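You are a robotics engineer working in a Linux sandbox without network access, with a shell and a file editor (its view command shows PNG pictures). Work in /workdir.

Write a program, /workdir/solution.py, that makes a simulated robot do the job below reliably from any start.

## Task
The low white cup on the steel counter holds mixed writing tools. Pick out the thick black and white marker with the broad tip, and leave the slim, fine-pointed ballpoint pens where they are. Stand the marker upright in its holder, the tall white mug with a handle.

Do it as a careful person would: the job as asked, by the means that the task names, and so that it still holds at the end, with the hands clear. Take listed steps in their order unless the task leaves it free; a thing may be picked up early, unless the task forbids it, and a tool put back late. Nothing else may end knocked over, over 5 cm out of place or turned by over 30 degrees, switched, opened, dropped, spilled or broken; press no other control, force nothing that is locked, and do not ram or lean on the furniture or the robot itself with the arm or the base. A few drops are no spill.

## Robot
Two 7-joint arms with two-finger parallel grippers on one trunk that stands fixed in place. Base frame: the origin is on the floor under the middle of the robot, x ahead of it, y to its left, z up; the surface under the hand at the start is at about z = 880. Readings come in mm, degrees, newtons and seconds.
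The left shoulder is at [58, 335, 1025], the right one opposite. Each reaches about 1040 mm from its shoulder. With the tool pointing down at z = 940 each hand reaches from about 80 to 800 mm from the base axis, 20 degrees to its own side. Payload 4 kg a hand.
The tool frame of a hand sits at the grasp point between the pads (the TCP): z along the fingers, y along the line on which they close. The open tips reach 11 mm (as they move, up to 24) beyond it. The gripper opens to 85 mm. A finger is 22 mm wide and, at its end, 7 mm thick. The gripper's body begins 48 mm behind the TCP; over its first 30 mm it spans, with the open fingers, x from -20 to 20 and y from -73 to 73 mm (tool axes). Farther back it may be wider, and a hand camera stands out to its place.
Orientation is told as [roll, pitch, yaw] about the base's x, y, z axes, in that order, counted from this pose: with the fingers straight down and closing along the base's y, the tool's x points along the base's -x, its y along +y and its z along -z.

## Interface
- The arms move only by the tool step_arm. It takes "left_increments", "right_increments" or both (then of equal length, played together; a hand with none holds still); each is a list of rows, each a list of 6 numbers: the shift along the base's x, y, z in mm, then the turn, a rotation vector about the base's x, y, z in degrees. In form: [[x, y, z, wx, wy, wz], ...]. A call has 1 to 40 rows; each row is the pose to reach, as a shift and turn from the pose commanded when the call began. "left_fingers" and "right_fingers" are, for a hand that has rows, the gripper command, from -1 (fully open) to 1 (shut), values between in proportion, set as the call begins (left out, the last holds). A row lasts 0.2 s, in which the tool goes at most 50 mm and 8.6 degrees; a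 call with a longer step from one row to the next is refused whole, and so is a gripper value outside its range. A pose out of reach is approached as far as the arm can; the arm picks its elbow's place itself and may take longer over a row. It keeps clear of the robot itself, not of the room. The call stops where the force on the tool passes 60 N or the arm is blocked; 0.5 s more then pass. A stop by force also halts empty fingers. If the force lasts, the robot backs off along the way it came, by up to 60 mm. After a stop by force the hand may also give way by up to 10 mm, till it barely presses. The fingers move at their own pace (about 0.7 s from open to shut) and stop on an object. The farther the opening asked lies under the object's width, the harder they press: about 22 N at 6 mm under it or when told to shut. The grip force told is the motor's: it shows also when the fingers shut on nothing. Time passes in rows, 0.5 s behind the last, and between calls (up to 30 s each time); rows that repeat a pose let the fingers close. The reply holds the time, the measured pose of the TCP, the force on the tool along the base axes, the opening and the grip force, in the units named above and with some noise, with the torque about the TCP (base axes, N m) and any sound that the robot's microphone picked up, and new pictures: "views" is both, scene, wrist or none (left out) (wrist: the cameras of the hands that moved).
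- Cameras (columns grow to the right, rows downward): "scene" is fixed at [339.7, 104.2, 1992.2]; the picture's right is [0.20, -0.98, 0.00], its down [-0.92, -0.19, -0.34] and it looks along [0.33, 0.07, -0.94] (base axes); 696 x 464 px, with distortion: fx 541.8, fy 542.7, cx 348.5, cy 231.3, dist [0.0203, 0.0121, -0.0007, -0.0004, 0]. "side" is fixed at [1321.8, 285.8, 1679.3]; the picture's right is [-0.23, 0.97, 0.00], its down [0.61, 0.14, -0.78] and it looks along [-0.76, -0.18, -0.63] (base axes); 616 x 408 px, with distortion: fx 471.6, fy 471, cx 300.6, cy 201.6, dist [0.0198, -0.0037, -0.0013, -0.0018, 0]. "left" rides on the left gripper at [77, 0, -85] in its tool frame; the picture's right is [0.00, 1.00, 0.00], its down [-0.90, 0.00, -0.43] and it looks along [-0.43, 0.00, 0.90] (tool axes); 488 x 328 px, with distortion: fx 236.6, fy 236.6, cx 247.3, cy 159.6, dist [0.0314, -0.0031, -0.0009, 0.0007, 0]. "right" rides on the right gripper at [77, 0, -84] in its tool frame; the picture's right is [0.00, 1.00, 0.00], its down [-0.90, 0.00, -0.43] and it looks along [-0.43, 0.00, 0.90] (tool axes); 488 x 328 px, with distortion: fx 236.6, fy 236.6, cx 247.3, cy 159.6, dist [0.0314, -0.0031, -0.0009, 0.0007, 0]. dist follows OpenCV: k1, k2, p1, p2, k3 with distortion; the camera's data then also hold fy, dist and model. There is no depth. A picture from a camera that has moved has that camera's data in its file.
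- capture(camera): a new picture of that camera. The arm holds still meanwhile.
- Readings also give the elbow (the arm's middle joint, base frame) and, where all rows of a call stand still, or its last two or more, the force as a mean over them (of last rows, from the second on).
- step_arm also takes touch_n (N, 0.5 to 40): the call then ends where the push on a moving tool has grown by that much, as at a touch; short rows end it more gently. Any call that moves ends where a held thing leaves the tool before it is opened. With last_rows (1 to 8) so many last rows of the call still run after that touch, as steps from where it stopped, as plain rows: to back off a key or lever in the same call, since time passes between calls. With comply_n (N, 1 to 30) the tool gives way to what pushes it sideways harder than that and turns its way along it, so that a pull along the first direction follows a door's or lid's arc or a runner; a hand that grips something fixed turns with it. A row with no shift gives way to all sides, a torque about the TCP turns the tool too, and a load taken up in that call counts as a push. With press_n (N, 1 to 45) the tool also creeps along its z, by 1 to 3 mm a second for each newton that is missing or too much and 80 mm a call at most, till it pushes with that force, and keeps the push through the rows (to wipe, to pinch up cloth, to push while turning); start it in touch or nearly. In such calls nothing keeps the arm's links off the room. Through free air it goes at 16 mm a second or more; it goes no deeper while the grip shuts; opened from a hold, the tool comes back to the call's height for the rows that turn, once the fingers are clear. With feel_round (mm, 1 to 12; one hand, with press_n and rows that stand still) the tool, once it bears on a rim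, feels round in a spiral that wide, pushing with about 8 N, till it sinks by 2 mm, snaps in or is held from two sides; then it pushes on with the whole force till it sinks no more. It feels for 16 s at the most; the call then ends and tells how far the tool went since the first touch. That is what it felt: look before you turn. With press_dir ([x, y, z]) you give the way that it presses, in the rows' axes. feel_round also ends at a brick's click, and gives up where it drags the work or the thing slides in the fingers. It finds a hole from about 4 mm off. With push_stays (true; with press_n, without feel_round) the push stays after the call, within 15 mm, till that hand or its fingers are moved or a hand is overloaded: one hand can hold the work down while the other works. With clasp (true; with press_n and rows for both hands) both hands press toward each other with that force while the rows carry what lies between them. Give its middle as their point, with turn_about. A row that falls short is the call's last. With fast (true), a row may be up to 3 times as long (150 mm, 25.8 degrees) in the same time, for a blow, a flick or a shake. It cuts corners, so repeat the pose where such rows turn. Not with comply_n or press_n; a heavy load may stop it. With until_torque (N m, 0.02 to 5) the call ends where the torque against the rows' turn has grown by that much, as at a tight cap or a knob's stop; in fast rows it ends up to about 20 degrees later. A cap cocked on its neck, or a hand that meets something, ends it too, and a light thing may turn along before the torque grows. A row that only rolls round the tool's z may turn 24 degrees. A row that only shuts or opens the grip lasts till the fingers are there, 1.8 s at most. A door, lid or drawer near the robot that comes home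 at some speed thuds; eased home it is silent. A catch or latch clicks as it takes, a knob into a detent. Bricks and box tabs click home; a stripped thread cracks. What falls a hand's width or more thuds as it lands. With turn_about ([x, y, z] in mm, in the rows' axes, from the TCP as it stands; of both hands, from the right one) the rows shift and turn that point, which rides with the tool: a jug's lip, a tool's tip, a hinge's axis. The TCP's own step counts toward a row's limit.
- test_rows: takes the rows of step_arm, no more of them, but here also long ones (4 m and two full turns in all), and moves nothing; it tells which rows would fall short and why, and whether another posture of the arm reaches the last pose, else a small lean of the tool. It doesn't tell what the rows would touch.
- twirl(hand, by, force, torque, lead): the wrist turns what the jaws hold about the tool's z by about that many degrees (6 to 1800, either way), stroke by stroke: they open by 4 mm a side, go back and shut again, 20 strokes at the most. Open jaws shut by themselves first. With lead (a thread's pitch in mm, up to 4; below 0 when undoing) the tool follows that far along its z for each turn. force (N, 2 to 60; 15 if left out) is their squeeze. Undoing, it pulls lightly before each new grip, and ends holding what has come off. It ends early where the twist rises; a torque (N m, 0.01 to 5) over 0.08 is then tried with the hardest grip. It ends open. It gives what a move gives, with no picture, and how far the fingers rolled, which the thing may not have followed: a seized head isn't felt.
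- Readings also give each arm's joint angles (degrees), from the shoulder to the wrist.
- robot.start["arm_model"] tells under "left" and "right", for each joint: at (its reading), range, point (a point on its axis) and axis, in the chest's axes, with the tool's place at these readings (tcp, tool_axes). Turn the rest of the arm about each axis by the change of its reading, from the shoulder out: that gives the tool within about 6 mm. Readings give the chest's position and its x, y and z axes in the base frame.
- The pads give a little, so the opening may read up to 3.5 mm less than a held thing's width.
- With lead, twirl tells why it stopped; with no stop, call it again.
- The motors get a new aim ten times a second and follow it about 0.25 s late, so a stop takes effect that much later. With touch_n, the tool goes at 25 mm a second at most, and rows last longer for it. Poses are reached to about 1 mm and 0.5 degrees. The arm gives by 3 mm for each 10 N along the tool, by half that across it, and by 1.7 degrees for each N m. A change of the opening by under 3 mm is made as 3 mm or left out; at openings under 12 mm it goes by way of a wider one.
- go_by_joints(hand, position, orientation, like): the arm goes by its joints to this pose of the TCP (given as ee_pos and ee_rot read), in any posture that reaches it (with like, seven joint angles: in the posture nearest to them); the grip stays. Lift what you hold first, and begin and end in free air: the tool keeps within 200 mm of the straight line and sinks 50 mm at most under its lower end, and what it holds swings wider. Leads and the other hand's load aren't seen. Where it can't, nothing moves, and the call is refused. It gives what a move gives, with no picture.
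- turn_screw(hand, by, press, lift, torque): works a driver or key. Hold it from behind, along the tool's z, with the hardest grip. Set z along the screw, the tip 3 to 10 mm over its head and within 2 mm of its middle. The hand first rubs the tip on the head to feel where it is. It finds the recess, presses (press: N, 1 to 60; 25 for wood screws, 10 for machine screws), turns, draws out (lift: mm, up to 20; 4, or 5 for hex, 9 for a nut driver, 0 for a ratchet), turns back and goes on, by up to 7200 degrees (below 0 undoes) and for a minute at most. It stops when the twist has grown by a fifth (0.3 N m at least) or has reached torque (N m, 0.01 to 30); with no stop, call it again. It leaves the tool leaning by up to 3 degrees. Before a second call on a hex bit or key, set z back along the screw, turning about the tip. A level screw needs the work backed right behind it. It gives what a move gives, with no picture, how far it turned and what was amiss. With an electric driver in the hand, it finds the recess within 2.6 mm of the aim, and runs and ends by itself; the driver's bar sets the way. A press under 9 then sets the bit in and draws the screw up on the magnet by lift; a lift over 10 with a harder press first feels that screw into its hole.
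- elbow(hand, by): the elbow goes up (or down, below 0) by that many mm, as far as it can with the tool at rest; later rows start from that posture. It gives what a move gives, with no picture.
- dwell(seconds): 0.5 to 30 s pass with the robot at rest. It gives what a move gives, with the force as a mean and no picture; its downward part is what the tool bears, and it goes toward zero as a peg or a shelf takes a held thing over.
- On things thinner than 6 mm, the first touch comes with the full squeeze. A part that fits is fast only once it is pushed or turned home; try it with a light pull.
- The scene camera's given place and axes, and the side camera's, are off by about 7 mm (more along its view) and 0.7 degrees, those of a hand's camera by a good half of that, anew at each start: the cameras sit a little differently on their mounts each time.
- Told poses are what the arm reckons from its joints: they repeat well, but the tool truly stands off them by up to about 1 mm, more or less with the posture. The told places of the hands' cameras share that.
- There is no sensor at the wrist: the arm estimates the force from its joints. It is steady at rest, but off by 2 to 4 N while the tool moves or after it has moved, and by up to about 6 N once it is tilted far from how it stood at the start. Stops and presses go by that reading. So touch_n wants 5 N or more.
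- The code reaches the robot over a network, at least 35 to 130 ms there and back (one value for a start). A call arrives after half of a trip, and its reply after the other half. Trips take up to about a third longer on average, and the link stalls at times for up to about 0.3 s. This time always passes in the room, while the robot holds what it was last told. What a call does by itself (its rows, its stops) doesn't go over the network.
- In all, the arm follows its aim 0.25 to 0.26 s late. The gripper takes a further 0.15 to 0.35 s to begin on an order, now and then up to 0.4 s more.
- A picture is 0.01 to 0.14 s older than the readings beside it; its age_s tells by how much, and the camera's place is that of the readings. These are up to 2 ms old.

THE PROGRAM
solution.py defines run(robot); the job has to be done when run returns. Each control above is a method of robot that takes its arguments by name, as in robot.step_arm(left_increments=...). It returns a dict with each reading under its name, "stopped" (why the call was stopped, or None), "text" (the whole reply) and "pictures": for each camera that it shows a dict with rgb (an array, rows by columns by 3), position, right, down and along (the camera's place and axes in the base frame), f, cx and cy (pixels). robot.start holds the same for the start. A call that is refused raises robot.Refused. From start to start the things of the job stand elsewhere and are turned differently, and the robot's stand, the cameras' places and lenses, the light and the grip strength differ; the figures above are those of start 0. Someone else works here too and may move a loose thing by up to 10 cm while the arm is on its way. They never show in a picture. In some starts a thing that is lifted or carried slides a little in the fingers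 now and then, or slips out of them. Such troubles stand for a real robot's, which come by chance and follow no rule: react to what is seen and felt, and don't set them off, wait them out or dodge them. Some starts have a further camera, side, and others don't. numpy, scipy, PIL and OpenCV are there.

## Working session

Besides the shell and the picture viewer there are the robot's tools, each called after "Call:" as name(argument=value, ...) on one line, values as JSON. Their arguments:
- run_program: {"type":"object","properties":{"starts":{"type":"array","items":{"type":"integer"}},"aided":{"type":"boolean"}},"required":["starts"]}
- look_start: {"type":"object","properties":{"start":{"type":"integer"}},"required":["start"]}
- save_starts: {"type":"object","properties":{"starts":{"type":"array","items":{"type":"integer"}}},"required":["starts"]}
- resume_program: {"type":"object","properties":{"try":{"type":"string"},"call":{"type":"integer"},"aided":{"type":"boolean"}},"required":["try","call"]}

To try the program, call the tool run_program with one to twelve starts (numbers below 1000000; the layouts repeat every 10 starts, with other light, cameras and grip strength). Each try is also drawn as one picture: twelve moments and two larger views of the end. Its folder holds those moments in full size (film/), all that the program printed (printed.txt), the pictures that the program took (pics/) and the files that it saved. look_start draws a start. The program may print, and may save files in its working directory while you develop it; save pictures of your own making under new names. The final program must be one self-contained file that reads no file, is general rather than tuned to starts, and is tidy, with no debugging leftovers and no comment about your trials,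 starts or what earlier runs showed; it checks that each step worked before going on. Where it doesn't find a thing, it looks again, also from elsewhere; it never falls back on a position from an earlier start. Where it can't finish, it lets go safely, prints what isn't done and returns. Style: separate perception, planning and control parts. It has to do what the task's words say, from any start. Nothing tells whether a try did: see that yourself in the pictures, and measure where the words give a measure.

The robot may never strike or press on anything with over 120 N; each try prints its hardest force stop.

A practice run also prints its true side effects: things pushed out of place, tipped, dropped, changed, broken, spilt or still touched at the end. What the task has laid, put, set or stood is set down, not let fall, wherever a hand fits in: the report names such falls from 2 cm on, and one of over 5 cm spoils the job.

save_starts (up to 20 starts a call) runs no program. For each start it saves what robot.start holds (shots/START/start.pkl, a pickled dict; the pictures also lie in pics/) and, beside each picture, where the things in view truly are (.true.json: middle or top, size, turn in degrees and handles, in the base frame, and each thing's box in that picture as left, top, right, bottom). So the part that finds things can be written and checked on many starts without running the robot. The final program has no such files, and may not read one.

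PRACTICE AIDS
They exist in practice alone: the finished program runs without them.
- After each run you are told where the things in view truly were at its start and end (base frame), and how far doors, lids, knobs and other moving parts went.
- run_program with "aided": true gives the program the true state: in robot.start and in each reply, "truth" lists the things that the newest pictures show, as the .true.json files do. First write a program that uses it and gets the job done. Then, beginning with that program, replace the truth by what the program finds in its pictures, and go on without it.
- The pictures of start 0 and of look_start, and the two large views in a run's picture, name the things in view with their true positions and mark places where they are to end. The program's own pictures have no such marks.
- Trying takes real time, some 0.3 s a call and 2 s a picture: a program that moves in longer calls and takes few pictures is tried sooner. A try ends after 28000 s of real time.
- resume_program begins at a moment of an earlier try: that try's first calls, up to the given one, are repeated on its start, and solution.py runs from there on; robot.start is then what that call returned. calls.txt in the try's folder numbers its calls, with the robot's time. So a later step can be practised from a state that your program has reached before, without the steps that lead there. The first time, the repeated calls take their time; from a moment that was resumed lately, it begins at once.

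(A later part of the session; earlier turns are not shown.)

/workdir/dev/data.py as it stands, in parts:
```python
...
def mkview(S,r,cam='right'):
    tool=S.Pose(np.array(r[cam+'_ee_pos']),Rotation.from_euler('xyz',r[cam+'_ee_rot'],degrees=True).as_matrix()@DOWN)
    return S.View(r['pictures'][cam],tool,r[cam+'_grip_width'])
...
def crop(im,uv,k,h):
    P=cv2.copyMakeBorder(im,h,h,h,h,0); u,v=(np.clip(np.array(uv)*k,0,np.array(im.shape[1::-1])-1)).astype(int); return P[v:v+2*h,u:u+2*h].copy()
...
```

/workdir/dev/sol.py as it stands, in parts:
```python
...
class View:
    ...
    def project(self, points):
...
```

Call:
run_program(starts=[200,201,202,203,204,205,206,207,208,209])

```text
start 200: the program ran to its end; ended at 96 s after 46 calls; force stops 0; side effects: none; picture: runs/008_start200/film.png
truly, at the start (base frame, mm): board marker middle [797.0, 84.0, 938.0], turned -103.0 degrees; mug top [646.0, -359.0, 886.0], turned 88.0 degrees; ballpoint pen middle [579.0, 189.0, 885.0], turned -32.0 degrees; calculator times key middle [611.0, -22.0, 899.0], slid to -0.0 (shut 0.0, open 2.0); calculator nine key middle [606.0, -46.0, 899.0], slid to -0.0 (shut 0.0, open 2.0); calculator minus key middle [634.0, -27.0, 899.0], slid to -0.0 (shut 0.0, open 2.0); calculator eight key middle [601.0, -69.0, 899.0], slid to -0.0 (shut 0.0, open 2.0); calculator six key middle [629.0, -51.0, 899.0], slid to -0.0 (shut 0.0, open 2.0); calculator middle [615.0, -60.0, 890.0], turned 78.0 degrees; mobile phone middle [635.0, 290.0, 886.0], turned 18.0 degrees; calculator plus key middle [657.0, -32.0, 899.0], slid to -0.0 (shut 0.0, open 2.0); calculator seven key middle [596.0, -93.0, 899.0], slid to -0.0 (shut 0.0, open 2.0); calculator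 five key middle [624.0, -74.0, 899.0], slid to -0.0 (shut 0.0, open 2.0); calculator three key middle [652.0, -56.0, 899.0], slid to -0.0 (shut 0.0, open 2.0); calculator four key middle [619.0, -98.0, 899.0], slid to -0.0 (shut 0.0, open 2.0); calculator equals key middle [680.0, -37.0, 899.0], slid to -0.0 (shut 0.0, open 2.0)
truly, at the end (base frame, mm): board marker middle [662.0, -357.0, 953.0], turned 8.0 degrees; mug top [646.0, -359.0, 886.0], turned 88.0 degrees; mug middle [647.0, -341.0, 936.0], turned 88.0 degrees; tissue box middle [385.0, 518.0, 924.0], turned -86.0 degrees; dish cloth middle [489.0, -350.0, 898.0], its own corners [[386.0, -305.0, 881.0], [458.0, -349.0, 881.0], [529.0, -341.0, 881.0], [501.0, -260.0, 881.0]], 27% lying open; ballpoint pen middle [515.0, 403.0, 885.0], turned 2.0 degrees; order book cover middle [555.0, 515.0, 889.0], turned to -0.0 degrees (shut 0.0, open 170.0); order book middle [555.0, 515.0, 884.0], turned -85.0 degrees; dish cloth middle [403.0, -528.0, 897.0], its own corners [[413.0, -427.0, 891.0], [433.0, -544.0, 881.0], [363.0, -639.0, 881.0], [343.0, -427.0, 881.0]], 34% lying open; mobile phone middle [635.0, 290.0, 886.0], turned 18.0 degrees; ballpoint pen middle [579.0, 189.0, 885.0], turned -32.0 degrees; calculator four key middle [619.0, -98.0, 899.0], slid to -0.0 (shut 0.0, open 2.0); calculator seven key middle [596.0, -93.0, 899.0], slid to -0.0 (shut 0.0, open 2.0); calculator one key middle [642.0, -103.0, 899.0], slid to -0.0 (shut 0.0, open 2.0); calculator clear key middle [665.0, -108.0, 899.0], slid to -0.0 (shut 0.0, open 2.0); calculator five key middle [624.0, -74.0, 899.0], slid to -0.0 (shut 0.0, open 2.0)
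truly, parts that move: calculator times key slides from 0 (shut) to 2 (open) mm: -0 at the start, -0 to -0 on the way, -0 at the end; calculator nine key slides from 0 (shut) to 2 (open) mm: -0 at the start, -0 to -0 on the way, -0 at the end; calculator minus key slides from 0 (shut) to 2 (open) mm: -0 at the start, -0 to -0 on the way, -0 at the end; calculator eight key slides from 0 (shut) to 2 (open) mm: -0 at the start, -0 to -0 on the way, -0 at the end; calculator six key slides from 0 (shut) to 2 (open) mm: -0 at the start, -0 to -0 on the way, -0 at the end; calculator plus key slides from 0 (shut) to 2 (open) mm: -0 at the start, -0 to -0 on the way, -0 at the end; calculator seven key slides from 0 (shut) to 2 (open) mm: -0 at the start, -0 to -0 on the way, -0 at the end; calculator five key slides from 0 (shut) to 2 (open) mm: -0 at the start, -0 to -0 on the way, -0 at the end
Done: the marker stands in the mug.

start 201: the program ran to its end; ended at 96 s after 46 calls; force stops 0; side effects: none; picture: runs/008_start201/film.png
truly, at the start (base frame, mm): board marker middle [797.0, 184.0, 938.0], turned -103.0 degrees; mug top [700.0, -205.0, 886.0], turned 179.0 degrees; dish cloth middle [489.0, -250.0, 898.0], its own corners [[386.0, -205.0, 881.0], [458.0, -249.0, 881.0], [529.0, -241.0, 881.0], [501.0, -160.0, 881.0]], 27% lying open; calculator times key middle [611.0, 78.0, 899.0], slid to -0.0 (shut 0.0, open 2.0); calculator nine key middle [606.0, 54.0, 899.0], slid to -0.0 (shut 0.0, open 2.0); calculator eight key middle [601.0, 31.0, 899.0], slid to -0.0 (shut 0.0, open 2.0); calculator seven key middle [596.0, 7.0, 899.0], slid to -0.0 (shut 0.0, open 2.0); calculator middle [615.0, 40.0, 890.0], turned 78.0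 degrees; dish cloth middle [403.0, -428.0, 897.0], its own corners [[413.0, -327.0, 891.0], [433.0, -444.0, 881.0], [363.0, -539.0, 881.0], [343.0, -327.0, 881.0]], 34% lying open; calculator minus key middle [634.0, 73.0, 899.0], slid to -0.0 (shut 0.0, open 2.0); calculator six key middle [629.0, 49.0, 899.0], slid to -0.0 (shut 0.0, open 2.0); calculator five key middle [624.0, 26.0, 899.0], slid to -0.0 (shut 0.0, open 2.0); calculator four key middle [619.0, 2.0, 899.0], slid to -0.0 (shut 0.0, open 2.0); ballpoint pen middle [579.0, 289.0, 885.0], turned -32.0 degrees; calculator plus key middle [657.0, 68.0, 899.0], slid to -0.0 (shut 0.0, open 2.0); calculator three key middle [652.0, 44.0, 899.0], slid to -0.0 (shut 0.0, open 2.0)
truly, at the end (base frame, mm): board marker middle [716.0, -202.0, 953.0], turned 11.0 degrees; mug top [700.0, -205.0, 886.0], turned 179.0 degrees; mug middle [681.0, -205.0, 936.0], turned 179.0 degrees; dish cloth middle [489.0, -250.0, 898.0], its own corners [[386.0, -205.0, 881.0], [458.0, -249.0, 881.0], [529.0, -241.0, 881.0], [501.0, -160.0, 881.0]], 27% lying open; tissue box middle [385.0, 618.0, 924.0], turned -86.0 degrees; dish cloth middle [403.0, -428.0, 897.0], its own corners [[413.0, -327.0, 891.0], [433.0, -444.0, 881.0], [363.0, -539.0, 881.0], [343.0, -327.0, 881.0]], 34% lying open; calculator clear key middle [665.0, -8.0, 899.0], slid to -0.0 (shut 0.0, open 2.0); calculator one key middle [642.0, -3.0, 899.0], slid to -0.0 (shut 0.0, open 2.0); calculator four key middle [619.0, 2.0, 899.0], slid to -0.0 (shut 0.0, open 2.0); ballpoint pen middle [515.0, 503.0, 885.0], turned 2.0 degrees; calculator seven key middle [596.0, 7.0, 899.0], slid to -0.0 (shut 0.0, open 2.0); calculator zero key middle [670.0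, 16.0, 899.0], slid to -0.0 (shut 0.0, open 2.0); calculator two key middle [647.0, 21.0, 899.0], slid to -0.0 (shut 0.0, open 2.0); calculator five key middle [624.0, 26.0, 899.0], slid to -0.0 (shut 0.0, open 2.0); calculator eight key middle [601.0, 31.0, 899.0], slid to -0.0 (shut 0.0, open 2.0); calculator divide key middle [675.0, 39.0, 899.0], slid to -0.0 (shut 0.0, open 2.0)
truly, parts that move: calculator times key slides from 0 (shut) to 2 (open) mm: -0 at the start, -0 to -0 on the way, -0 at the end; calculator nine key slides from 0 (shut) to 2 (open) mm: -0 at the start, -0 to -0 on the way, -0 at the end; calculator eight key slides from 0 (shut) to 2 (open) mm: -0 at the start, -0 to -0 on the way, -0 at the end; calculator seven key slides from 0 (shut) to 2 (open) mm: -0 at the start, -0 to -0 on the way, -0 at the end; calculator minus key slides from 0 (shut) to 2 (open) mm: -0 at the start, -0 to -0 on the way, -0 at the end; calculator six key slides from 0 (shut) to 2 (open) mm: -0 at the start, -0 to -0 on the way, -0 at the end; calculator five key slides from 0 (shut) to 2 (open) mm: -0 at the start, -0 to -0 on the way, -0 at the end; calculator four key slides from 0 (shut) to 2 (open) mm: -0 at the start, -0 to -0 on the way, -0 at the end
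Done: the marker stands in the mug.

start 202: the program ran to its end; ended at 99 s after 46 calls; force stops 0; side effects: none; picture: runs/008_start202/film.png
truly, at the start (base frame, mm): board marker middle [797.0, 134.0, 938.0], turned -103.0 degrees; mug top [704.0, -212.0, 886.0], turned -144.0 degrees; dish cloth middle [489.0, -300.0, 898.0], its own corners [[386.0, -255.0, 881.0], [458.0, -299.0, 881.0], [529.0, -291.0, 881.0], [501.0, -210.0, 881.0]], 27% lying open; calculator seven key middle [596.0, -43.0, 899.0], slid to -0.0 (shut 0.0, open 2.0); calculator four key middle [619.0, -48.0, 899.0], slid to -0.0 (shut 0.0, open 2.0); calculator eight key middle [601.0, -19.0, 899.0], slid to -0.0 (shut 0.0, open 2.0); mug middle [689.0, -223.0, 936.0], turned -144.0 degrees; calculator one key middle [642.0, -53.0, 899.0], slid to -0.0 (shut 0.0, open 2.0); calculator five key middle [624.0, -24.0, 899.0], slid to -0.0 (shut 0.0, open 2.0); dish cloth middle [403.0, -478.0, 897.0], its own corners [[413.0, -377.0, 891.0], [433.0, -494.0, 881.0], [363.0, -589.0, 881.0], [343.0, -377.0, 881.0]], 34% lying open; calculator nine key middle [606.0, 4.0, 899.0], slid to -0.0 (shut 0.0, open 2.0); calculator middle [615.0, -10.0, 890.0], turned 78.0 degrees; calculator clear key middle [665.0, -58.0, 899.0], slid to -0.0 (shut 0.0, open 2.0); calculator two key middle [647.0, -29.0, 899.0], slid to -0.0 (shut 0.0, open 2.0); calculator six key middle [629.0, -1.0, 899.0], slid to -0.0 (shut 0.0, open 2.0); calculator times key middle [611.0, 28.0, 899.0], slid to -0.0 (shut 0.0, open 2.0)
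truly, at the end (base frame, mm): board marker middle [721.0, -210.0, 953.0], turned 5.0 degrees; mug top [704.0, -212.0, 886.0], turned -144.0 degrees; mug middle [689.0, -223.0, 936.0], turned -144.0 degrees; dish cloth middle [489.0, -300.0, 898.0], its own corners [[386.0, -255.0, 881.0], [458.0, -299.0, 881.0], [529.0, -291.0, 881.0], [501.0, -210.0, 881.0]], 27% lying open; tissue box middle [385.0, 568.0, 924.0], turned -86.0 degrees; calculator clear key middle [665.0, -58.0, 899.0], slid to -0.0 (shut 0.0, open 2.0); calculator one key middle [642.0, -53.0, 899.0], slid to -0.0 (shut 0.0, open 2.0); calculator four key middle [619.0, -48.0, 899.0], slid to -0.0 (shut 0.0, open 2.0); calculator seven key middle [596.0, -43.0, 899.0], slid to -0.0 (shut 0.0, open 2.0); calculator zero key middle [670.0, -34.0, 899.0], slid to -0.0 (shut 0.0, open 2.0); calculator two key middle [647.0, -29.0, 899.0], slid to -0.0 (shut 0.0, open 2.0); ballpoint pen middle [515.0, 453.0, 885.0], turned 2.0 degrees; calculator five key middle [624.0, -24.0, 899.0], slid to -0.0 (shut 0.0, open 2.0); calculator eight key middle [601.0, -19.0, 899.0], slid to -0.0 (shut 0.0, open 2.0); calculator divide key middle [675.0, -11.0, 899.0], slid to -0.0 (shut 0.0, open 2.0); calculator three key middle [652.0, -6.0, 899.0], slid to -0.0 (shut 0.0, open 2.0)
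truly, parts that move: calculator seven key slides from 0 (shut) to 2 (open) mm: -0 at the start, -0 to -0 on the way, -0 at the end; calculator four key slides from 0 (shut) to 2 (open) mm: -0 at the start, -0 to -0 on the way, -0 at the end; calculator eight key slides from 0 (shut) to 2 (open) mm: -0 at the start, -0 to -0 on the way, -0 at the end; calculator one key slides from 0 (shut) to 2 (open) mm: -0 at the start, -0 to -0 on the way, -0 at the end; calculator five key slides from 0 (shut) to 2 (open) mm: -0 at the start, -0 to -0 on the way, -0 at the end; calculator nine key slides from 0 (shut) to 2 (open) mm: -0 at the start, -0 to -0 on the way, -0 at the end; calculator clear key slides from 0 (shut) to 2 (open) mm: -0 at the start, -0 to -0 on the way, -0 at the end; calculator two key slides from 0 (shut) to 2 (open) mm: -0 at the start, -0 to -0 on the way, -0 at the end
Done: the marker stands in the mug.

start 203: the program ran to its end; ended at 351 s after 245 calls; force stops 0; side effects: none; picture: runs/008_start203/film.png
truly, at the start (base frame, mm): board marker middle [847.0, 84.0, 938.0], turned -103.0 degrees; mug top [745.0, -259.0, 886.0], turned -10.0 degrees; ballpoint pen middle [629.0, 189.0, 885.0], turned -32.0 degrees; calculator times key middle [661.0, -22.0, 899.0], slid to -0.0 (shut 0.0, open 2.0); calculator nine key middle [656.0, -46.0, 899.0], slid to -0.0 (shut 0.0, open 2.0); calculator eight key middle [651.0, -69.0, 899.0], slid to -0.0 (shut 0.0, open 2.0); calculator minus key middle [684.0, -27.0, 899.0], slid to -0.0 (shut 0.0, open 2.0); calculator middle [665.0, -60.0, 890.0], turned 78.0 degrees; calculator six key middle [679.0, -51.0, 899.0], slid to -0.0 (shut 0.0, open 2.0); calculator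 seven key middle [646.0, -93.0, 899.0], slid to -0.0 (shut 0.0, open 2.0); calculator five key middle [674.0, -74.0, 899.0], slid to -0.0 (shut 0.0, open 2.0); calculator plus key middle [707.0, -32.0, 899.0], slid to -0.0 (shut 0.0, open 2.0); mobile phone middle [685.0, 290.0, 886.0], turned 18.0 degrees; calculator three key middle [702.0, -56.0, 899.0], slid to -0.0 (shut 0.0, open 2.0); calculator four key middle [669.0, -98.0, 899.0], slid to -0.0 (shut 0.0, open 2.0); dish cloth middle [539.0, -350.0, 898.0], its own corners [[436.0, -305.0, 881.0], [508.0, -349.0, 881.0], [579.0, -341.0, 881.0], [551.0, -260.0, 881.0]], 27% lying open
truly, at the end (base frame, mm): board marker middle [740.0, -259.0, 956.0], turned -54.0 degrees; mug top [745.0, -259.0, 886.0], turned -10.0 degrees; tissue box middle [435.0, 518.0, 924.0], turned -86.0 degrees; ballpoint pen middle [565.0, 403.0, 885.0], turned 2.0 degrees; calculator one key middle [692.0, -103.0, 899.0], slid to -0.0 (shut 0.0, open 2.0); calculator clear key middle [715.0, -108.0, 899.0], slid to -0.0 (shut 0.0, open 2.0); calculator two key middle [697.0, -79.0, 899.0], slid to -0.0 (shut 0.0, open 2.0); calculator zero key middle [720.0, -84.0, 899.0], slid to -0.0 (shut 0.0, open 2.0); calculator four key middle [669.0, -98.0, 899.0], slid to -0.0 (shut 0.0, open 2.0); calculator five key middle [674.0, -74.0, 899.0], slid to -0.0 (shut 0.0, open 2.0); calculator three key middle [702.0, -56.0, 899.0], slid to -0.0 (shut 0.0, open 2.0); calculator divide key middle [725.0, -61.0, 899.0], slid to -0.0 (shut 0.0, open 2.0); calculator seven key middle [646.0, -93.0, 899.0], slid to -0.0 (shut 0.0, open 2.0); calculator six key middle [679.0, -51.0, 899.0], slid to -0.0 (shut 0.0, open 2.0); calculator eight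 key middle [651.0, -69.0, 899.0], slid to -0.0 (shut 0.0, open 2.0); calculator nine key middle [656.0, -46.0, 899.0], slid to -0.0 (shut 0.0, open 2.0)
truly, parts that move: calculator times key slides from 0 (shut) to 2 (open) mm: -0 at the start, -0 to -0 on the way, -0 at the end; calculator nine key slides from 0 (shut) to 2 (open) mm: -0 at the start, -0 to -0 on the way, -0 at the end; calculator eight key slides from 0 (shut) to 2 (open) mm: -0 at the start, -0 to -0 on the way, -0 at the end; calculator minus key slides from 0 (shut) to 2 (open) mm: -0 at the start, -0 to -0 on the way, -0 at the end; calculator six key slides from 0 (shut) to 2 (open) mm: -0 at the start, -0 to -0 on the way, -0 at the end; calculator seven key slides from 0 (shut) to 2 (open) mm: -0 at the start, -0 to -0 on the way, -0 at the end; calculator five key slides from 0 (shut) to 2 (open) mm: -0 at the start, -0 to -0 on the way, -0 at the end; calculator plus key slides from 0 (shut) to 2 (open) mm: -0 at the start, -0 to -0 on the way, -0 at the end
Trying again: the marker isn't seen standing in the mug.
Trying again: the marker wasn't found.
Trying again: the marker wasn't found.
Trying again: the marker wasn't found.
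Trying again: the marker wasn't found.
Not done: the marker isn't standing in the mug, because the tries are used up.

start 204: the program ran to its end; ended at 94 s after 46 calls; force stops 0; side effects: none; picture: runs/008_start204/film.png
truly, at the start (base frame, mm): board marker middle [797.0, 134.0, 938.0], turned -103.0 degrees; mug top [674.0, -248.0, 886.0], turned 96.0 degrees; dish cloth middle [489.0, -300.0, 898.0], its own corners [[386.0, -255.0, 881.0], [458.0, -299.0, 881.0], [529.0, -291.0, 881.0], [501.0, -210.0, 881.0]], 27% lying open; ballpoint pen middle [579.0, 239.0, 885.0], turned -32.0 degrees; calculator times key middle [611.0, 28.0, 899.0], slid to -0.0 (shut 0.0, open 2.0); calculator nine key middle [606.0, 4.0, 899.0], slid to -0.0 (shut 0.0, open 2.0); calculator eight key middle [601.0, -19.0, 899.0], slid to -0.0 (shut 0.0, open 2.0); calculator minus key middle [634.0, 23.0, 899.0], slid to -0.0 (shut 0.0, open 2.0); calculator seven key middle [596.0, -43.0, 899.0], slid to -0.0 (shut 0.0, open 2.0); calculator middle [615.0, -10.0, 890.0], turned 78.0 degrees; calculator six key middle [629.0, -1.0, 899.0], slid to -0.0 (shut 0.0, open 2.0); calculator five key middle [624.0, -24.0, 899.0], slid to -0.0 (shut 0.0, open 2.0); calculator four key middle [619.0, -48.0, 899.0], slid to -0.0 (shut 0.0, open 2.0); calculator plus key middle [657.0, 18.0, 899.0], slid to -0.0 (shut 0.0, open 2.0); calculator three key middle [652.0, -6.0, 899.0], slid to -0.0 (shut 0.0, open 2.0); dish cloth middle [403.0, -478.0, 897.0], its own corners [[413.0, -377.0, 891.0], [433.0, -494.0, 881.0], [363.0, -589.0, 881.0], [343.0, -377.0, 881.0]], 34% lying open
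truly, at the end (base frame, mm): board marker middle [690.0, -245.0, 953.0], turned 10.0 degrees; mug top [674.0, -248.0, 886.0], turned 97.0 degrees; mug middle [672.0, -230.0, 936.0], turned 97.0 degrees; dish cloth middle [489.0, -300.0, 898.0], its own corners [[386.0, -255.0, 881.0], [458.0, -299.0, 881.0], [529.0, -291.0, 881.0], [501.0, -210.0, 881.0]], 27% lying open; tissue box middle [385.0, 568.0, 924.0], turned -86.0 degrees; ballpoint pen middle [515.0, 453.0, 885.0], turned 2.0 degrees; dish cloth middle [403.0, -478.0, 897.0], its own corners [[413.0, -377.0, 891.0], [433.0, -494.0, 881.0], [363.0, -589.0, 881.0], [343.0, -377.0, 881.0]], 34% lying open; calculator one key middle [642.0, -53.0, 899.0], slid to -0.0 (shut 0.0, open 2.0); calculator four key middle [619.0, -48.0, 899.0], slid to -0.0 (shut 0.0, open 2.0); calculator clear key middle [665.0, -58.0, 899.0], slid to -0.0 (shut 0.0, open 2.0); calculator seven key middle [596.0, -43.0, 899.0], slid to -0.0 (shut 0.0, open 2.0); calculator two key middle [647.0, -29.0, 899.0], slid to -0.0 (shut 0.0, open 2.0); calculator five key middle [624.0, -24.0, 899.0], slid to -0.0 (shut 0.0, open 2.0); calculator zero key middle [670.0, -34.0, 899.0], slid to -0.0 (shut 0.0, open 2.0); calculator eight key middle [601.0, -19.0, 899.0], slid to -0.0 (shut 0.0, open 2.0); order book cover middle [555.0, 565.0, 889.0], turned to -0.0 degrees (shut 0.0, open 170.0)
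truly, parts that move: calculator times key slides from 0 (shut) to 2 (open) mm: -0 at the start, -0 to -0 on the way, -0 at the end; calculator nine key slides from 0 (shut) to 2 (open) mm: -0 at the start, -0 to -0 on the way, -0 at the end; calculator eight key slides from 0 (shut) to 2 (open) mm: -0 at the start, -0 to -0 on the way, -0 at the end; calculator minus key slides from 0 (shut) to 2 (open) mm: -0 at the start, -0 to -0 on the way, -0 at the end; calculator seven key slides from 0 (shut) to 2 (open) mm: -0 at the start, -0 to -0 on the way, -0 at the end; calculator six key slides from 0 (shut) to 2 (open) mm: -0 at the start, -0 to -0 on the way, -0 at the end; calculator five key slides from 0 (shut) to 2 (open) mm: -0 at the start, -0 to -0 on the way, -0 at the end; calculator four key slides from 0 (shut) to 2 (open) mm: -0 at the start, -0 to -0 on the way, -0 at the end
Done: the marker stands in the mug.

start 205: the program ran to its end; ended at 98 s after 46 calls; force stops 0; side effects: none; picture: runs/008_start205/film.png
truly, at the start (base frame, mm): board marker middle [797.0, 184.0, 938.0], turned -103.0 degrees; mug top [715.0, -268.0, 886.0], turned -165.0 degrees; calculator times key middle [611.0, 78.0, 899.0], slid to -0.0 (shut 0.0, open 2.0); calculator nine key middle [606.0, 54.0, 899.0], slid to -0.0 (shut 0.0, open 2.0); calculator eight key middle [601.0, 31.0, 899.0], slid to -0.0 (shut 0.0, open 2.0); calculator minus key middle [634.0, 73.0, 899.0], slid to -0.0 (shut 0.0, open 2.0); calculator seven key middle [596.0, 7.0, 899.0], slid to -0.0 (shut 0.0, open 2.0); ballpoint pen middle [579.0, 289.0, 885.0], turned -32.0 degrees; calculator middle [615.0, 40.0, 890.0], turned 78.0 degrees; calculator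 six key middle [629.0, 49.0, 899.0], slid to -0.0 (shut 0.0, open 2.0); calculator five key middle [624.0, 26.0, 899.0], slid to -0.0 (shut 0.0, open 2.0); calculator four key middle [619.0, 2.0, 899.0], slid to -0.0 (shut 0.0, open 2.0); calculator plus key middle [657.0, 68.0, 899.0], slid to -0.0 (shut 0.0, open 2.0); calculator three key middle [652.0, 44.0, 899.0], slid to -0.0 (shut 0.0, open 2.0); calculator two key middle [647.0, 21.0, 899.0], slid to -0.0 (shut 0.0, open 2.0); calculator one key middle [642.0, -3.0, 899.0], slid to -0.0 (shut 0.0, open 2.0)
truly, at the end (base frame, mm): board marker middle [732.0, -265.0, 953.0], turned 9.0 degrees; mug top [715.0, -268.0, 886.0], turned -165.0 degrees; mug middle [697.0, -273.0, 936.0], turned -165.0 degrees; ballpoint pen middle [515.0, 503.0, 885.0], turned 2.0 degrees; dish cloth middle [489.0, -250.0, 898.0], its own corners [[386.0, -205.0, 881.0], [458.0, -249.0, 881.0], [529.0, -241.0, 881.0], [501.0, -160.0, 881.0]], 27% lying open; tissue box middle [385.0, 618.0, 924.0], turned -86.0 degrees; mobile phone middle [635.0, 390.0, 886.0], turned 18.0 degrees; ballpoint pen middle [579.0, 289.0, 885.0], turned -32.0 degrees; dish cloth middle [403.0, -428.0, 897.0], its own corners [[413.0, -327.0, 891.0], [433.0, -444.0, 881.0], [363.0, -539.0, 881.0], [343.0, -327.0, 881.0]], 34% lying open; calculator clear key middle [665.0, -8.0, 899.0], slid to -0.0 (shut 0.0, open 2.0); calculator one key middle [642.0, -3.0, 899.0], slid to -0.0 (shut 0.0, open 2.0); calculator four key middle [619.0, 2.0, 899.0], slid to -0.0 (shut 0.0, open 2.0); calculator seven key middle [596.0, 7.0, 899.0], slid to -0.0 (shut 0.0, open 2.0); calculator zero key middle [670.0, 16.0, 899.0], slid to -0.0 (shut 0.0, open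 2.0); calculator two key middle [647.0, 21.0, 899.0], slid to -0.0 (shut 0.0, open 2.0); calculator five key middle [624.0, 26.0, 899.0], slid to -0.0 (shut 0.0, open 2.0)
truly, parts that move: calculator times key slides from 0 (shut) to 2 (open) mm: -0 at the start, -0 to -0 on the way, -0 at the end; calculator nine key slides from 0 (shut) to 2 (open) mm: -0 at the start, -0 to -0 on the way, -0 at the end; calculator eight key slides from 0 (shut) to 2 (open) mm: -0 at the start, -0 to -0 on the way, -0 at the end; calculator minus key slides from 0 (shut) to 2 (open) mm: -0 at the start, -0 to -0 on the way, -0 at the end; calculator seven key slides from 0 (shut) to 2 (open) mm: -0 at the start, -0 to -0 on the way, -0 at the end; calculator six key slides from 0 (shut) to 2 (open) mm: -0 at the start, -0 to -0 on the way, -0 at the end; calculator five key slides from 0 (shut) to 2 (open) mm: -0 at the start, -0 to -0 on the way, -0 at the end; calculator four key slides from 0 (shut) to 2 (open) mm: -0 at the start, -0 to -0 on the way, -0 at the end
Done: the marker stands in the mug.

start 206: the program ran to its end; ended at 97 s after 46 calls; force stops 0; side effects: none; picture: runs/008_start206/film.png
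truly, at the start (base frame, mm): board marker middle [797.0, 184.0, 938.0], turned -103.0 degrees; mug top [731.0, -96.0, 886.0], turned -13.0 degrees; dish cloth middle [489.0, -250.0, 898.0], its own corners [[386.0, -205.0, 881.0], [458.0, -249.0, 881.0], [529.0, -241.0, 881.0], [501.0, -160.0, 881.0]], 27% lying open; dish cloth middle [403.0, -428.0, 897.0], its own corners [[413.0, -327.0, 891.0], [433.0, -444.0, 881.0], [363.0, -539.0, 881.0], [343.0, -327.0, 881.0]], 34% lying open; calculator seven key middle [596.0, 7.0, 899.0], slid to -0.0 (shut 0.0, open 2.0); calculator four key middle [619.0, 2.0, 899.0], slid to -0.0 (shut 0.0, open 2.0); calculator eight key middle [601.0, 31.0, 899.0], slid to -0.0 (shut 0.0, open 2.0); calculator one key middle [642.0, -3.0, 899.0], slid to -0.0 (shut 0.0, open 2.0); calculator five key middle [624.0, 26.0, 899.0], slid to -0.0 (shut 0.0, open 2.0); calculator clear key middle [665.0, -8.0, 899.0], slid to -0.0 (shut 0.0, open 2.0); calculator nine key middle [606.0, 54.0, 899.0], slid to -0.0 (shut 0.0, open 2.0); calculator middle [615.0, 40.0, 890.0], turned 78.0 degrees; calculator two key middle [647.0, 21.0, 899.0], slid to -0.0 (shut 0.0, open 2.0); mug middle [749.0, -100.0, 936.0], turned -13.0 degrees; calculator six key middle [629.0, 49.0, 899.0], slid to -0.0 (shut 0.0, open 2.0); calculator zero key middle [670.0, 16.0, 899.0], slid to -0.0 (shut 0.0, open 2.0)
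truly, at the end (base frame, mm): board marker middle [747.0, -95.0, 953.0], turned 6.0 degrees; mug top [731.0, -96.0, 886.0], turned -13.0 degrees; mug middle [749.0, -100.0, 936.0], turned -13.0 degrees; calculator clear key middle [665.0, -8.0, 899.0], slid to -0.0 (shut 0.0, open 2.0); calculator one key middle [642.0, -3.0, 899.0], slid to -0.0 (shut 0.0, open 2.0); calculator four key middle [619.0, 2.0, 899.0], slid to -0.0 (shut 0.0, open 2.0); dish cloth middle [489.0, -250.0, 898.0], its own corners [[386.0, -205.0, 881.0], [458.0, -249.0, 881.0], [529.0, -241.0, 881.0], [501.0, -160.0, 881.0]], 27% lying open; calculator seven key middle [596.0, 7.0, 899.0], slid to -0.0 (shut 0.0, open 2.0); calculator zero key middle [670.0, 16.0, 899.0], slid to -0.0 (shut 0.0, open 2.0); calculator two key middle [647.0, 21.0, 899.0], slid to -0.0 (shut 0.0, open 2.0); calculator five key middle [624.0, 26.0, 899.0], slid to -0.0 (shut 0.0, open 2.0); calculator eight key middle [601.0, 31.0, 899.0], slid to -0.0 (shut 0.0, open 2.0); calculator divide key middle [675.0, 39.0, 899.0], slid to -0.0 (shut 0.0, open 2.0); calculator three key middle [652.0, 44.0, 899.0], slid to -0.0 (shut 0.0, open 2.0); calculator six key middle [629.0, 49.0, 899.0], slid to -0.0 (shut 0.0, open 2.0); calculator middle [615.0, 40.0, 890.0], turned 78.0 degrees
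truly, parts that move: calculator seven key slides from 0 (shut) to 2 (open) mm: -0 at the start, -0 to -0 on the way, -0 at the end; calculator four key slides from 0 (shut) to 2 (open) mm: -0 at the start, -0 to -0 on the way, -0 at the end; calculator eight key slides from 0 (shut) to 2 (open) mm: -0 at the start, -0 to -0 on the way, -0 at the end; calculator one key slides from 0 (shut) to 2 (open) mm: -0 at the start, -0 to -0 on the way, -0 at the end; calculator five key slides from 0 (shut) to 2 (open) mm: -0 at the start, -0 to -0 on the way, -0 at the end; calculator clear key slides from 0 (shut) to 2 (open) mm: -0 at the start, -0 to -0 on the way, -0 at the end; calculator nine key slides from 0 (shut) to 2 (open) mm: -0 at the start, -0 to -0 on the way, -0 at the end; calculator two key slides from 0 (shut) to 2 (open) mm: -0 at the start, -0 to -0 on the way, -0 at the end
Done: the marker stands in the mug.

start 207: the program ran to its end; ended at 96 s after 46 calls; force stops 0; side effects: none; picture: runs/008_start207/film.png
truly, at the start (base frame, mm): board marker middle [797.0, 134.0, 938.0], turned -103.0 degrees; mug top [746.0, -360.0, 886.0], turned -132.0 degrees; tissue box middle [385.0, 568.0, 924.0], turned -86.0 degrees; tissue box middle [395.0, 705.0, 924.0], turned -87.0 degrees; order book cover middle [555.0, 565.0, 889.0], turned to -0.0 degrees (shut 0.0, open 170.0); order book middle [555.0, 565.0, 884.0], turned -85.0 degrees; ballpoint pen middle [515.0, 454.0, 885.0], turned 2.0 degrees; payment notice middle [320.0, 845.0, 929.0], turned -88.0 degrees; steel basin middle [700.0, 770.0, 910.0], turned -90.0 degrees; dish cloth middle [489.0, -300.0, 898.0], its own corners [[386.0, -255.0, 881.0],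 [458.0, -299.0, 881.0], [529.0, -291.0, 881.0], [501.0, -210.0, 881.0]], 27% lying open; mobile phone middle [635.0, 340.0, 886.0], turned 18.0 degrees; rice cooker power switch middle [636.0, 942.0, 919.0], turned to -0.0 degrees (shut 0.0, open 50.0); dish cloth middle [403.0, -478.0, 897.0], its own corners [[413.0, -376.0, 891.0], [434.0, -494.0, 881.0], [363.0, -589.0, 881.0], [343.0, -377.0, 881.0]], 34% lying open; ballpoint pen middle [579.0, 239.0, 885.0], turned -32.0 degrees
truly, at the end (base frame, mm): board marker middle [762.0, -359.0, 953.0], turned 2.0 degrees; mug top [746.0, -360.0, 886.0], turned -132.0 degrees; mug middle [734.0, -374.0, 936.0], turned -132.0 degrees; tissue box middle [385.0, 568.0, 924.0], turned -86.0 degrees; tissue box middle [395.0, 705.0, 924.0], turned -87.0 degrees; order book cover middle [555.0, 565.0, 889.0], turned to -0.0 degrees (shut 0.0, open 170.0); order book middle [555.0, 565.0, 884.0], turned -85.0 degrees; ballpoint pen middle [515.0, 454.0, 885.0], turned 2.0 degrees; dish cloth middle [489.0, -300.0, 898.0], its own corners [[386.0, -255.0, 881.0], [458.0, -299.0, 881.0], [529.0, -291.0, 881.0], [501.0, -210.0, 881.0]], 27% lying open; dish cloth middle [403.0, -478.0, 897.0], its own corners [[413.0, -376.0, 891.0], [434.0, -494.0, 881.0], [363.0, -589.0, 881.0], [343.0, -377.0, 881.0]], 34% lying open; payment notice middle [320.0, 845.0, 929.0], turned -88.0 degrees; steel basin middle [700.0, 770.0, 910.0], turned -90.0 degrees; top counter drawer middle [757.0, -349.0, 744.0], slid to 0.0 (shut 0.0, open 460.0); mobile phone middle [635.0, 340.0, 886.0], turned 18.0 degrees; calculator clear key middle [665.0, -57.0, 899.0], slid to -0.0 (shut 0.0, open 2.0); calculator one key middle [642.0, -52.0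, 899.0], slid to -0.0 (shut 0.0, open 2.0)
truly, parts that move: order book cover turns from 0 (shut) to 170 (open) degrees: -0 at the start, -0 to -0 on the way, -0 at the end; rice cooker power switch turns from 0 (shut) to 50 (open) degrees: -0 at the start, -0 to -0 on the way, -0 at the end; calculator four key slides from 0 (shut) to 2 (open) mm: -0 at the start, -0 to -0 on the way, -0 at the end; calculator one key slides from 0 (shut) to 2 (open) mm: -0 at the start, -0 to -0 on the way, -0 at the end; calculator seven key slides from 0 (shut) to 2 (open) mm: -0 at the start, -0 to -0 on the way, -0 at the end; calculator clear key slides from 0 (shut) to 2 (open) mm: -0 at the start, -0 to -0 on the way, -0 at the end; calculator eight key slides from 0 (shut) to 2 (open) mm: -0 at the start, -0 to -0 on the way, -0 at the end; calculator five key slides from 0 (shut) to 2 (open) mm: -0 at the start, -0 to -0 on the way, -0 at the end
Done: the marker stands in the mug.

start 208: the program ran to its end; ended at 94 s after 46 calls; force stops 0; side effects: none; picture: runs/008_start208/film.png
truly, at the start (base frame, mm): board marker middle [797.0, 184.0, 938.0], turned -103.0 degrees; mug top [660.0, -243.0, 886.0], turned 18.0 degrees; tissue box middle [385.0, 618.0, 924.0], turned -86.0 degrees; tissue box middle [395.0, 755.0, 924.0], turned -87.0 degrees; ballpoint pen middle [515.0, 503.0, 885.0], turned 2.0 degrees; order book cover middle [555.0, 615.0, 889.0], turned to -0.0 degrees (shut 0.0, open 170.0); order book middle [555.0, 615.0, 884.0], turned -85.0 degrees; dish cloth middle [489.0, -250.0, 898.0], its own corners [[386.0, -205.0, 881.0], [458.0, -249.0, 881.0], [529.0, -241.0, 881.0], [501.0, -160.0, 881.0]], 27%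 lying open; payment notice middle [320.0, 895.0, 929.0], turned -88.0 degrees; mobile phone middle [635.0, 390.0, 886.0], turned 18.0 degrees; dish cloth middle [403.0, -428.0, 897.0], its own corners [[413.0, -327.0, 891.0], [433.0, -444.0, 881.0], [363.0, -539.0, 881.0], [343.0, -327.0, 881.0]], 34% lying open; ballpoint pen middle [579.0, 289.0, 885.0], turned -32.0 degrees; mug middle [678.0, -238.0, 936.0], turned 18.0 degrees; calculator seven key middle [596.0, 7.0, 899.0], slid to -0.0 (shut 0.0, open 2.0)
truly, at the end (base frame, mm): board marker middle [676.0, -246.0, 953.0], turned -10.0 degrees; mug top [660.0, -243.0, 886.0], turned 18.0 degrees; mug middle [678.0, -238.0, 936.0], turned 18.0 degrees; tissue box middle [385.0, 618.0, 924.0], turned -86.0 degrees; dish cloth middle [489.0, -250.0, 898.0], its own corners [[386.0, -205.0, 881.0], [458.0, -249.0, 881.0], [529.0, -241.0, 881.0], [501.0, -160.0, 881.0]], 27% lying open; tissue box middle [395.0, 755.0, 924.0], turned -87.0 degrees; dish cloth middle [403.0, -428.0, 897.0], its own corners [[413.0, -327.0, 891.0], [433.0, -444.0, 881.0], [363.0, -539.0, 881.0], [343.0, -327.0, 881.0]], 34% lying open; ballpoint pen middle [515.0, 503.0, 885.0], turned 2.0 degrees; order book cover middle [555.0, 615.0, 889.0], turned to -0.0 degrees (shut 0.0, open 170.0); order book middle [555.0, 615.0, 884.0], turned -85.0 degrees; calculator one key middle [642.0, -3.0, 899.0], slid to -0.0 (shut 0.0, open 2.0); calculator four key middle [619.0, 2.0, 899.0], slid to -0.0 (shut 0.0, open 2.0); calculator clear key middle [665.0, -8.0, 899.0], slid to -0.0 (shut 0.0, open 2.0); calculator seven key middle [596.0, 7.0, 899.0], slid to -0.0 (shut 0.0, open 2.0); payment notice middle [320.0, 895.0, 929.0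], turned -88.0 degrees; calculator two key middle [647.0, 21.0, 899.0], slid to -0.0 (shut 0.0, open 2.0)
truly, parts that move: order book cover turns from 0 (shut) to 170 (open) degrees: -0 at the start, -0 to -0 on the way, -0 at the end; calculator seven key slides from 0 (shut) to 2 (open) mm: -0 at the start, -0 to -0 on the way, -0 at the end; calculator one key slides from 0 (shut) to 2 (open) mm: -0 at the start, -0 to -0 on the way, -0 at the end; calculator four key slides from 0 (shut) to 2 (open) mm: -0 at the start, -0 to -0 on the way, -0 at the end; calculator clear key slides from 0 (shut) to 2 (open) mm: -0 at the start, -0 to -0 on the way, -0 at the end; calculator five key slides from 0 (shut) to 2 (open) mm: -0 at the start, -0 to -0 on the way, -0 at the end; calculator eight key slides from 0 (shut) to 2 (open) mm: -0 at the start, -0 to -0 on the way, -0 at the end; calculator two key slides from 0 (shut) to 2 (open) mm: -0 at the start, -0 to -0 on the way, -0 at the end
Done: the marker stands in the mug.

start 209: the program ran to its end; ended at 97 s after 46 calls; force stops 0; side effects: none; picture: runs/008_start209/film.png
truly, at the start (base frame, mm): board marker middle [847.0, 134.0, 938.0], turned -103.0 degrees; mug top [782.0, -328.0, 886.0], turned -6.0 degrees; calculator times key middle [661.0, 28.0, 899.0], slid to -0.0 (shut 0.0, open 2.0); calculator nine key middle [656.0, 4.0, 899.0], slid to -0.0 (shut 0.0, open 2.0); ballpoint pen middle [629.0, 239.0, 885.0], turned -32.0 degrees; calculator eight key middle [651.0, -19.0, 899.0], slid to -0.0 (shut 0.0, open 2.0); calculator seven key middle [646.0, -43.0, 899.0], slid to -0.0 (shut 0.0, open 2.0); calculator minus key middle [684.0, 23.0, 899.0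], slid to -0.0 (shut 0.0, open 2.0); calculator middle [665.0, -10.0, 890.0], turned 78.0 degrees; calculator six key middle [679.0, -1.0, 899.0], slid to -0.0 (shut 0.0, open 2.0); calculator five key middle [674.0, -24.0, 899.0], slid to -0.0 (shut 0.0, open 2.0); calculator four key middle [669.0, -48.0, 899.0], slid to -0.0 (shut 0.0, open 2.0); calculator plus key middle [707.0, 18.0, 899.0], slid to -0.0 (shut 0.0, open 2.0); calculator three key middle [702.0, -6.0, 899.0], slid to -0.0 (shut 0.0, open 2.0); calculator two key middle [697.0, -29.0, 899.0], slid to -0.0 (shut 0.0, open 2.0); calculator one key middle [692.0, -53.0, 899.0], slid to -0.0 (shut 0.0, open 2.0)
truly, at the end (base frame, mm): board marker middle [798.0, -333.0, 953.0], turned -20.0 degrees; mug top [782.0, -328.0, 886.0], turned -6.0 degrees; mug middle [800.0, -330.0, 936.0], turned -6.0 degrees; tissue box middle [435.0, 568.0, 924.0], turned -86.0 degrees; ballpoint pen middle [565.0, 453.0, 885.0], turned 2.0 degrees; dish cloth middle [539.0, -300.0, 898.0], its own corners [[436.0, -255.0, 881.0], [508.0, -299.0, 881.0], [579.0, -291.0, 881.0], [551.0, -210.0, 881.0]], 27% lying open; order book cover middle [605.0, 565.0, 889.0], turned to -0.0 degrees (shut 0.0, open 170.0); order book middle [605.0, 565.0, 884.0], turned -85.0 degrees; dish cloth middle [453.0, -478.0, 897.0], its own corners [[463.0, -377.0, 891.0], [483.0, -494.0, 881.0], [413.0, -589.0, 881.0], [393.0, -377.0, 881.0]], 34% lying open; tissue box middle [445.0, 705.0, 924.0], turned -87.0 degrees; mobile phone middle [685.0, 340.0, 886.0], turned 18.0 degrees; ballpoint pen middle [629.0, 239.0, 885.0], turned -32.0 degrees; calculator clear key middle [715.0, -58.0, 899.0], slid to -0.0 (shut 0.0, open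 2.0); calculator one key middle [692.0, -53.0, 899.0], slid to -0.0 (shut 0.0, open 2.0); calculator four key middle [669.0, -48.0, 899.0], slid to -0.0 (shut 0.0, open 2.0); calculator seven key middle [646.0, -43.0, 899.0], slid to -0.0 (shut 0.0, open 2.0)
truly, parts that move: calculator times key slides from 0 (shut) to 2 (open) mm: -0 at the start, -0 to -0 on the way, -0 at the end; calculator nine key slides from 0 (shut) to 2 (open) mm: -0 at the start, -0 to -0 on the way, -0 at the end; calculator eight key slides from 0 (shut) to 2 (open) mm: -0 at the start, -0 to -0 on the way, -0 at the end; calculator seven key slides from 0 (shut) to 2 (open) mm: -0 at the start, -0 to -0 on the way, -0 at the end; calculator minus key slides from 0 (shut) to 2 (open) mm: -0 at the start, -0 to -0 on the way, -0 at the end; calculator six key slides from 0 (shut) to 2 (open) mm: -0 at the start, -0 to -0 on the way, -0 at the end; calculator five key slides from 0 (shut) to 2 (open) mm: -0 at the start, -0 to -0 on the way, -0 at the end; calculator four key slides from 0 (shut) to 2 (open) mm: -0 at the start, -0 to -0 on the way, -0 at the end
Done: the marker stands in the mug.
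```

```bash
cd /workdir/dev && python rep.py 008; cat ../runs/008_start203/notes.txt; ls ../runs/008_start203/pics | head -30; sed -n 1,50p ../runs/008_start203/calls.txt | cut -c1-150
```

```text
008_start200 43 96s w 17.3 17.9 F 41.4 ['37.5'] touch ok
008_start201 43 96s w 18.3 18.3 F 45.1 ['45.0'] touch ok
008_start202 43 99s w 18.5 18.5 F 37.5 ['37.5'] touch ok
008_start203 175 350s w 18.0 18.5 F 36.2 ['45.0'] touch Trying again: the marker isn't seen standing in the mug. | Trying again: the marker wasn't found. | Trying again: the marker wasn't found. | Trying again: the marker wasn't found. | Trying again: the marker wasn't found. | Not done: the marker isn't standing in the mug, because the tries are used up.
008_start204 43 94s w 18.1 18.1 F 36.6 ['37.5'] touch ok
008_start205 43 98s w 18.2 18.8 F 39.1 ['45.0'] touch ok
008_start206 43 97s w 18.4 18.8 F 24.1 ['45.0'] touch ok
008_start207 43 96s w 18.4 18.4 F 34.2 ['37.5'] touch ok
008_start208 43 94s w 18.4 18.4 F 37.2 ['45.0'] touch ok
008_start209 43 97s w 18.8 18.8 F 35.2 ['52.5'] touch ok
[11] grasp Grasp(slant=40, roll=np.float64(45.0), side=1, depth=0, from_end=24.0) Marker([849.2  83.8 939.5], yaw -104.4 el 28.3) Vessel([850.3 110.2 939.4])
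[14] refined Marker([849.5  84.2 937.5], yaw -104.0 el 27.3) [ 2.26 -4.46 -8.69 -0.18 -0.07  0.02] [0.95 0.95 0.85]
[18] refined Marker([849.7  84.4 937.4], yaw -104.0 el 27.3) [ 2.4  -4.37 -8.77 -0.12 -0.13  0.02] [0.95 0.95 0.85 0.75]
[22] shut view
[25] lifted view
[29] mug Vessel([ 745.1 -258.1  992.8])
[32] in Vessel([ 745.4 -258.7  992.8]) 0.65 None
[33] down [ 743.41 -258.92 1002.34] [ 743.2 -258.8 1001.3] stopped in row 23 (right hand): the force on the tool changed by as much as was asked; the commanded pose now 
[40] end None None
test_rows: right hand would fall short: row 1 (row 1: joint 1 at its end (1 is at the shoulder); short by 80.0 mm and 0.0 degrees; another posture of the arm reaches the last pose)
test_rows: right hand would fall short: row 1 (row 1: joint 1 at its end (1 is at the shoulder); short by 175.0 mm and 0.0 degrees; another posture of the arm reaches the last pose)
test_rows: right hand would fall short: row 1 (row 1: joint 1 at its end (1 is at the shoulder); short by 80.0 mm and 0.0 degrees; another posture of the arm reaches the last pose)
test_rows: right hand would fall short: row 1 (row 1: joint 1 at its end (1 is at the shoulder); short by 175.0 mm and 0.0 degrees; another posture of the arm reaches the last pose)
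test_rows: right hand would fall short: row 1 (row 1: joint 1 at its end (1 is at the shoulder); short by 78.0 mm and 0.0 degrees; another posture of the arm reaches the last pose)
test_rows: right hand would fall short: row 1 (row 1: joint 1 at its end (1 is at the shoulder); short by 173.0 mm and 0.0 degrees; another posture of the arm reaches the last pose)
000_left.json
000_left.png
000_right.json
000_right.png
000_scene.json
000_scene.png
000_side.json
000_side.png
004_right.json
004_right.png
007_right.json
007_right.png
011_right.json
011_right.png
014_right.json
014_right.png
016_right.json
016_right.png
022_right.json
022_right.png
027_right.json
027_right.png
032_right.json
032_right.png
036_right.json
036_right.png
039_right.json
039_right.png
041_right.json
041_right.png
1 3.1 s step_arm
2 11.8 s go_by_joints
3 12.6 s step_arm
4 12.9 s test_rows
5 14.5 s step_arm
6 15.3 s step_arm
7 15.3 s test_rows
8 17.1 s step_arm
9 17.8 s step_arm
10 22.5 s step_arm
11 23.3 s step_arm
12 25.0 s step_arm
13 25.8 s step_arm
14 27.6 s test_rows
15 32.5 s step_arm
16 34.3 s step_arm
17 35.0 s step_arm
18 38.1 s step_arm
19 39.6 s step_arm
20 43.8 s step_arm
21 44.6 s step_arm
22 48.1 s step_arm
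23 49.9 s step_arm
24 51.8 s step_arm
25 52.6 s step_arm
26 54.9 s step_arm
27 57.1 s step_arm
28 57.8 s step_arm
29 62.6 s step_arm
30 63.4 s step_arm
31 65.3 s step_arm
32 66.1 s step_arm
33 68.2 s step_arm
34 73.4 s step_arm
35 74.1 s step_arm
36 79.3 s step_arm
37 81.0 s step_arm
38 84.4 s step_arm
39 86.5 s step_arm
40 88.1 s step_arm
41 88.8 s step_arm
42 90.6 s step_arm
43 91.4 s step_arm
44 94.1 s step_arm
45 95.5 s step_arm
46 95.5 s test_rows
47 97.3 s step_arm
48 98.0 s step_arm
49 98.1 s test_rows
50 99.9 s step_arm
```

View /workdir/runs/008_start203/film.png

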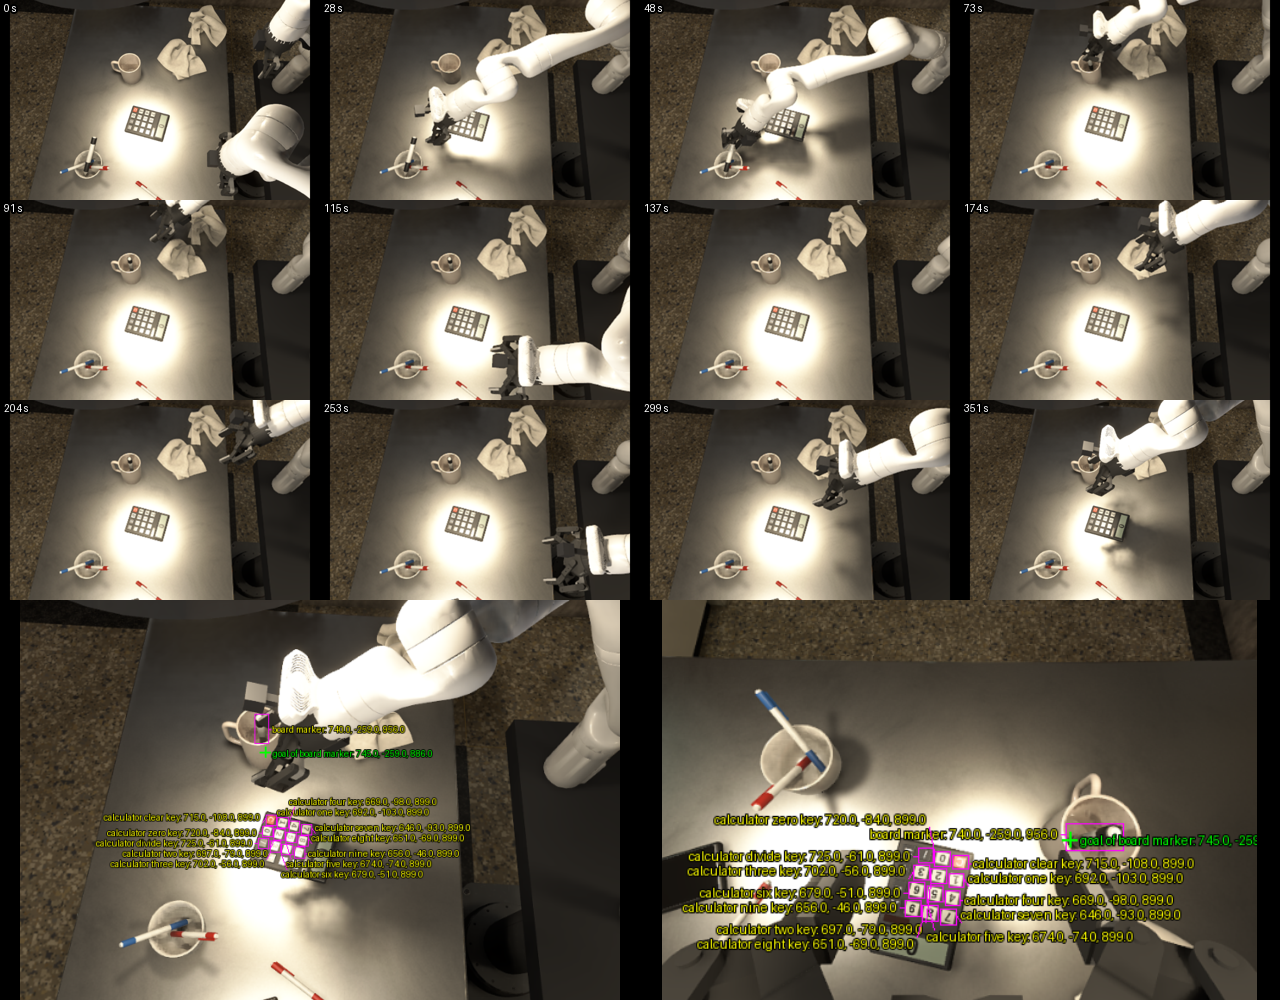

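```bash
cd /workdir/dev && cat > t1.py <<'E'
from data import *
import sol as S
L=pickle.load(open('/workdir/runs/008_start203/log.pkl','rb'))
ims=[]
for i in (32,38,40,44):
    r=L[i]
    if 'right' not in r.get('pictures',{}): print(i,'none'); continue
    v=mkview(S,r); uv=v.project(np.array([745,-259,990.]))
    im=cv2.resize(r['pictures']['right']['rgb'][...,::-1],None,fx=3,fy=3,interpolation=cv2.INTER_CUBIC)
    ims.append(crop(im,uv,3,200))
cv2.imwrite('o.png',np.hstack(ims))
E
python t1.py
```

```text
(no output)
```

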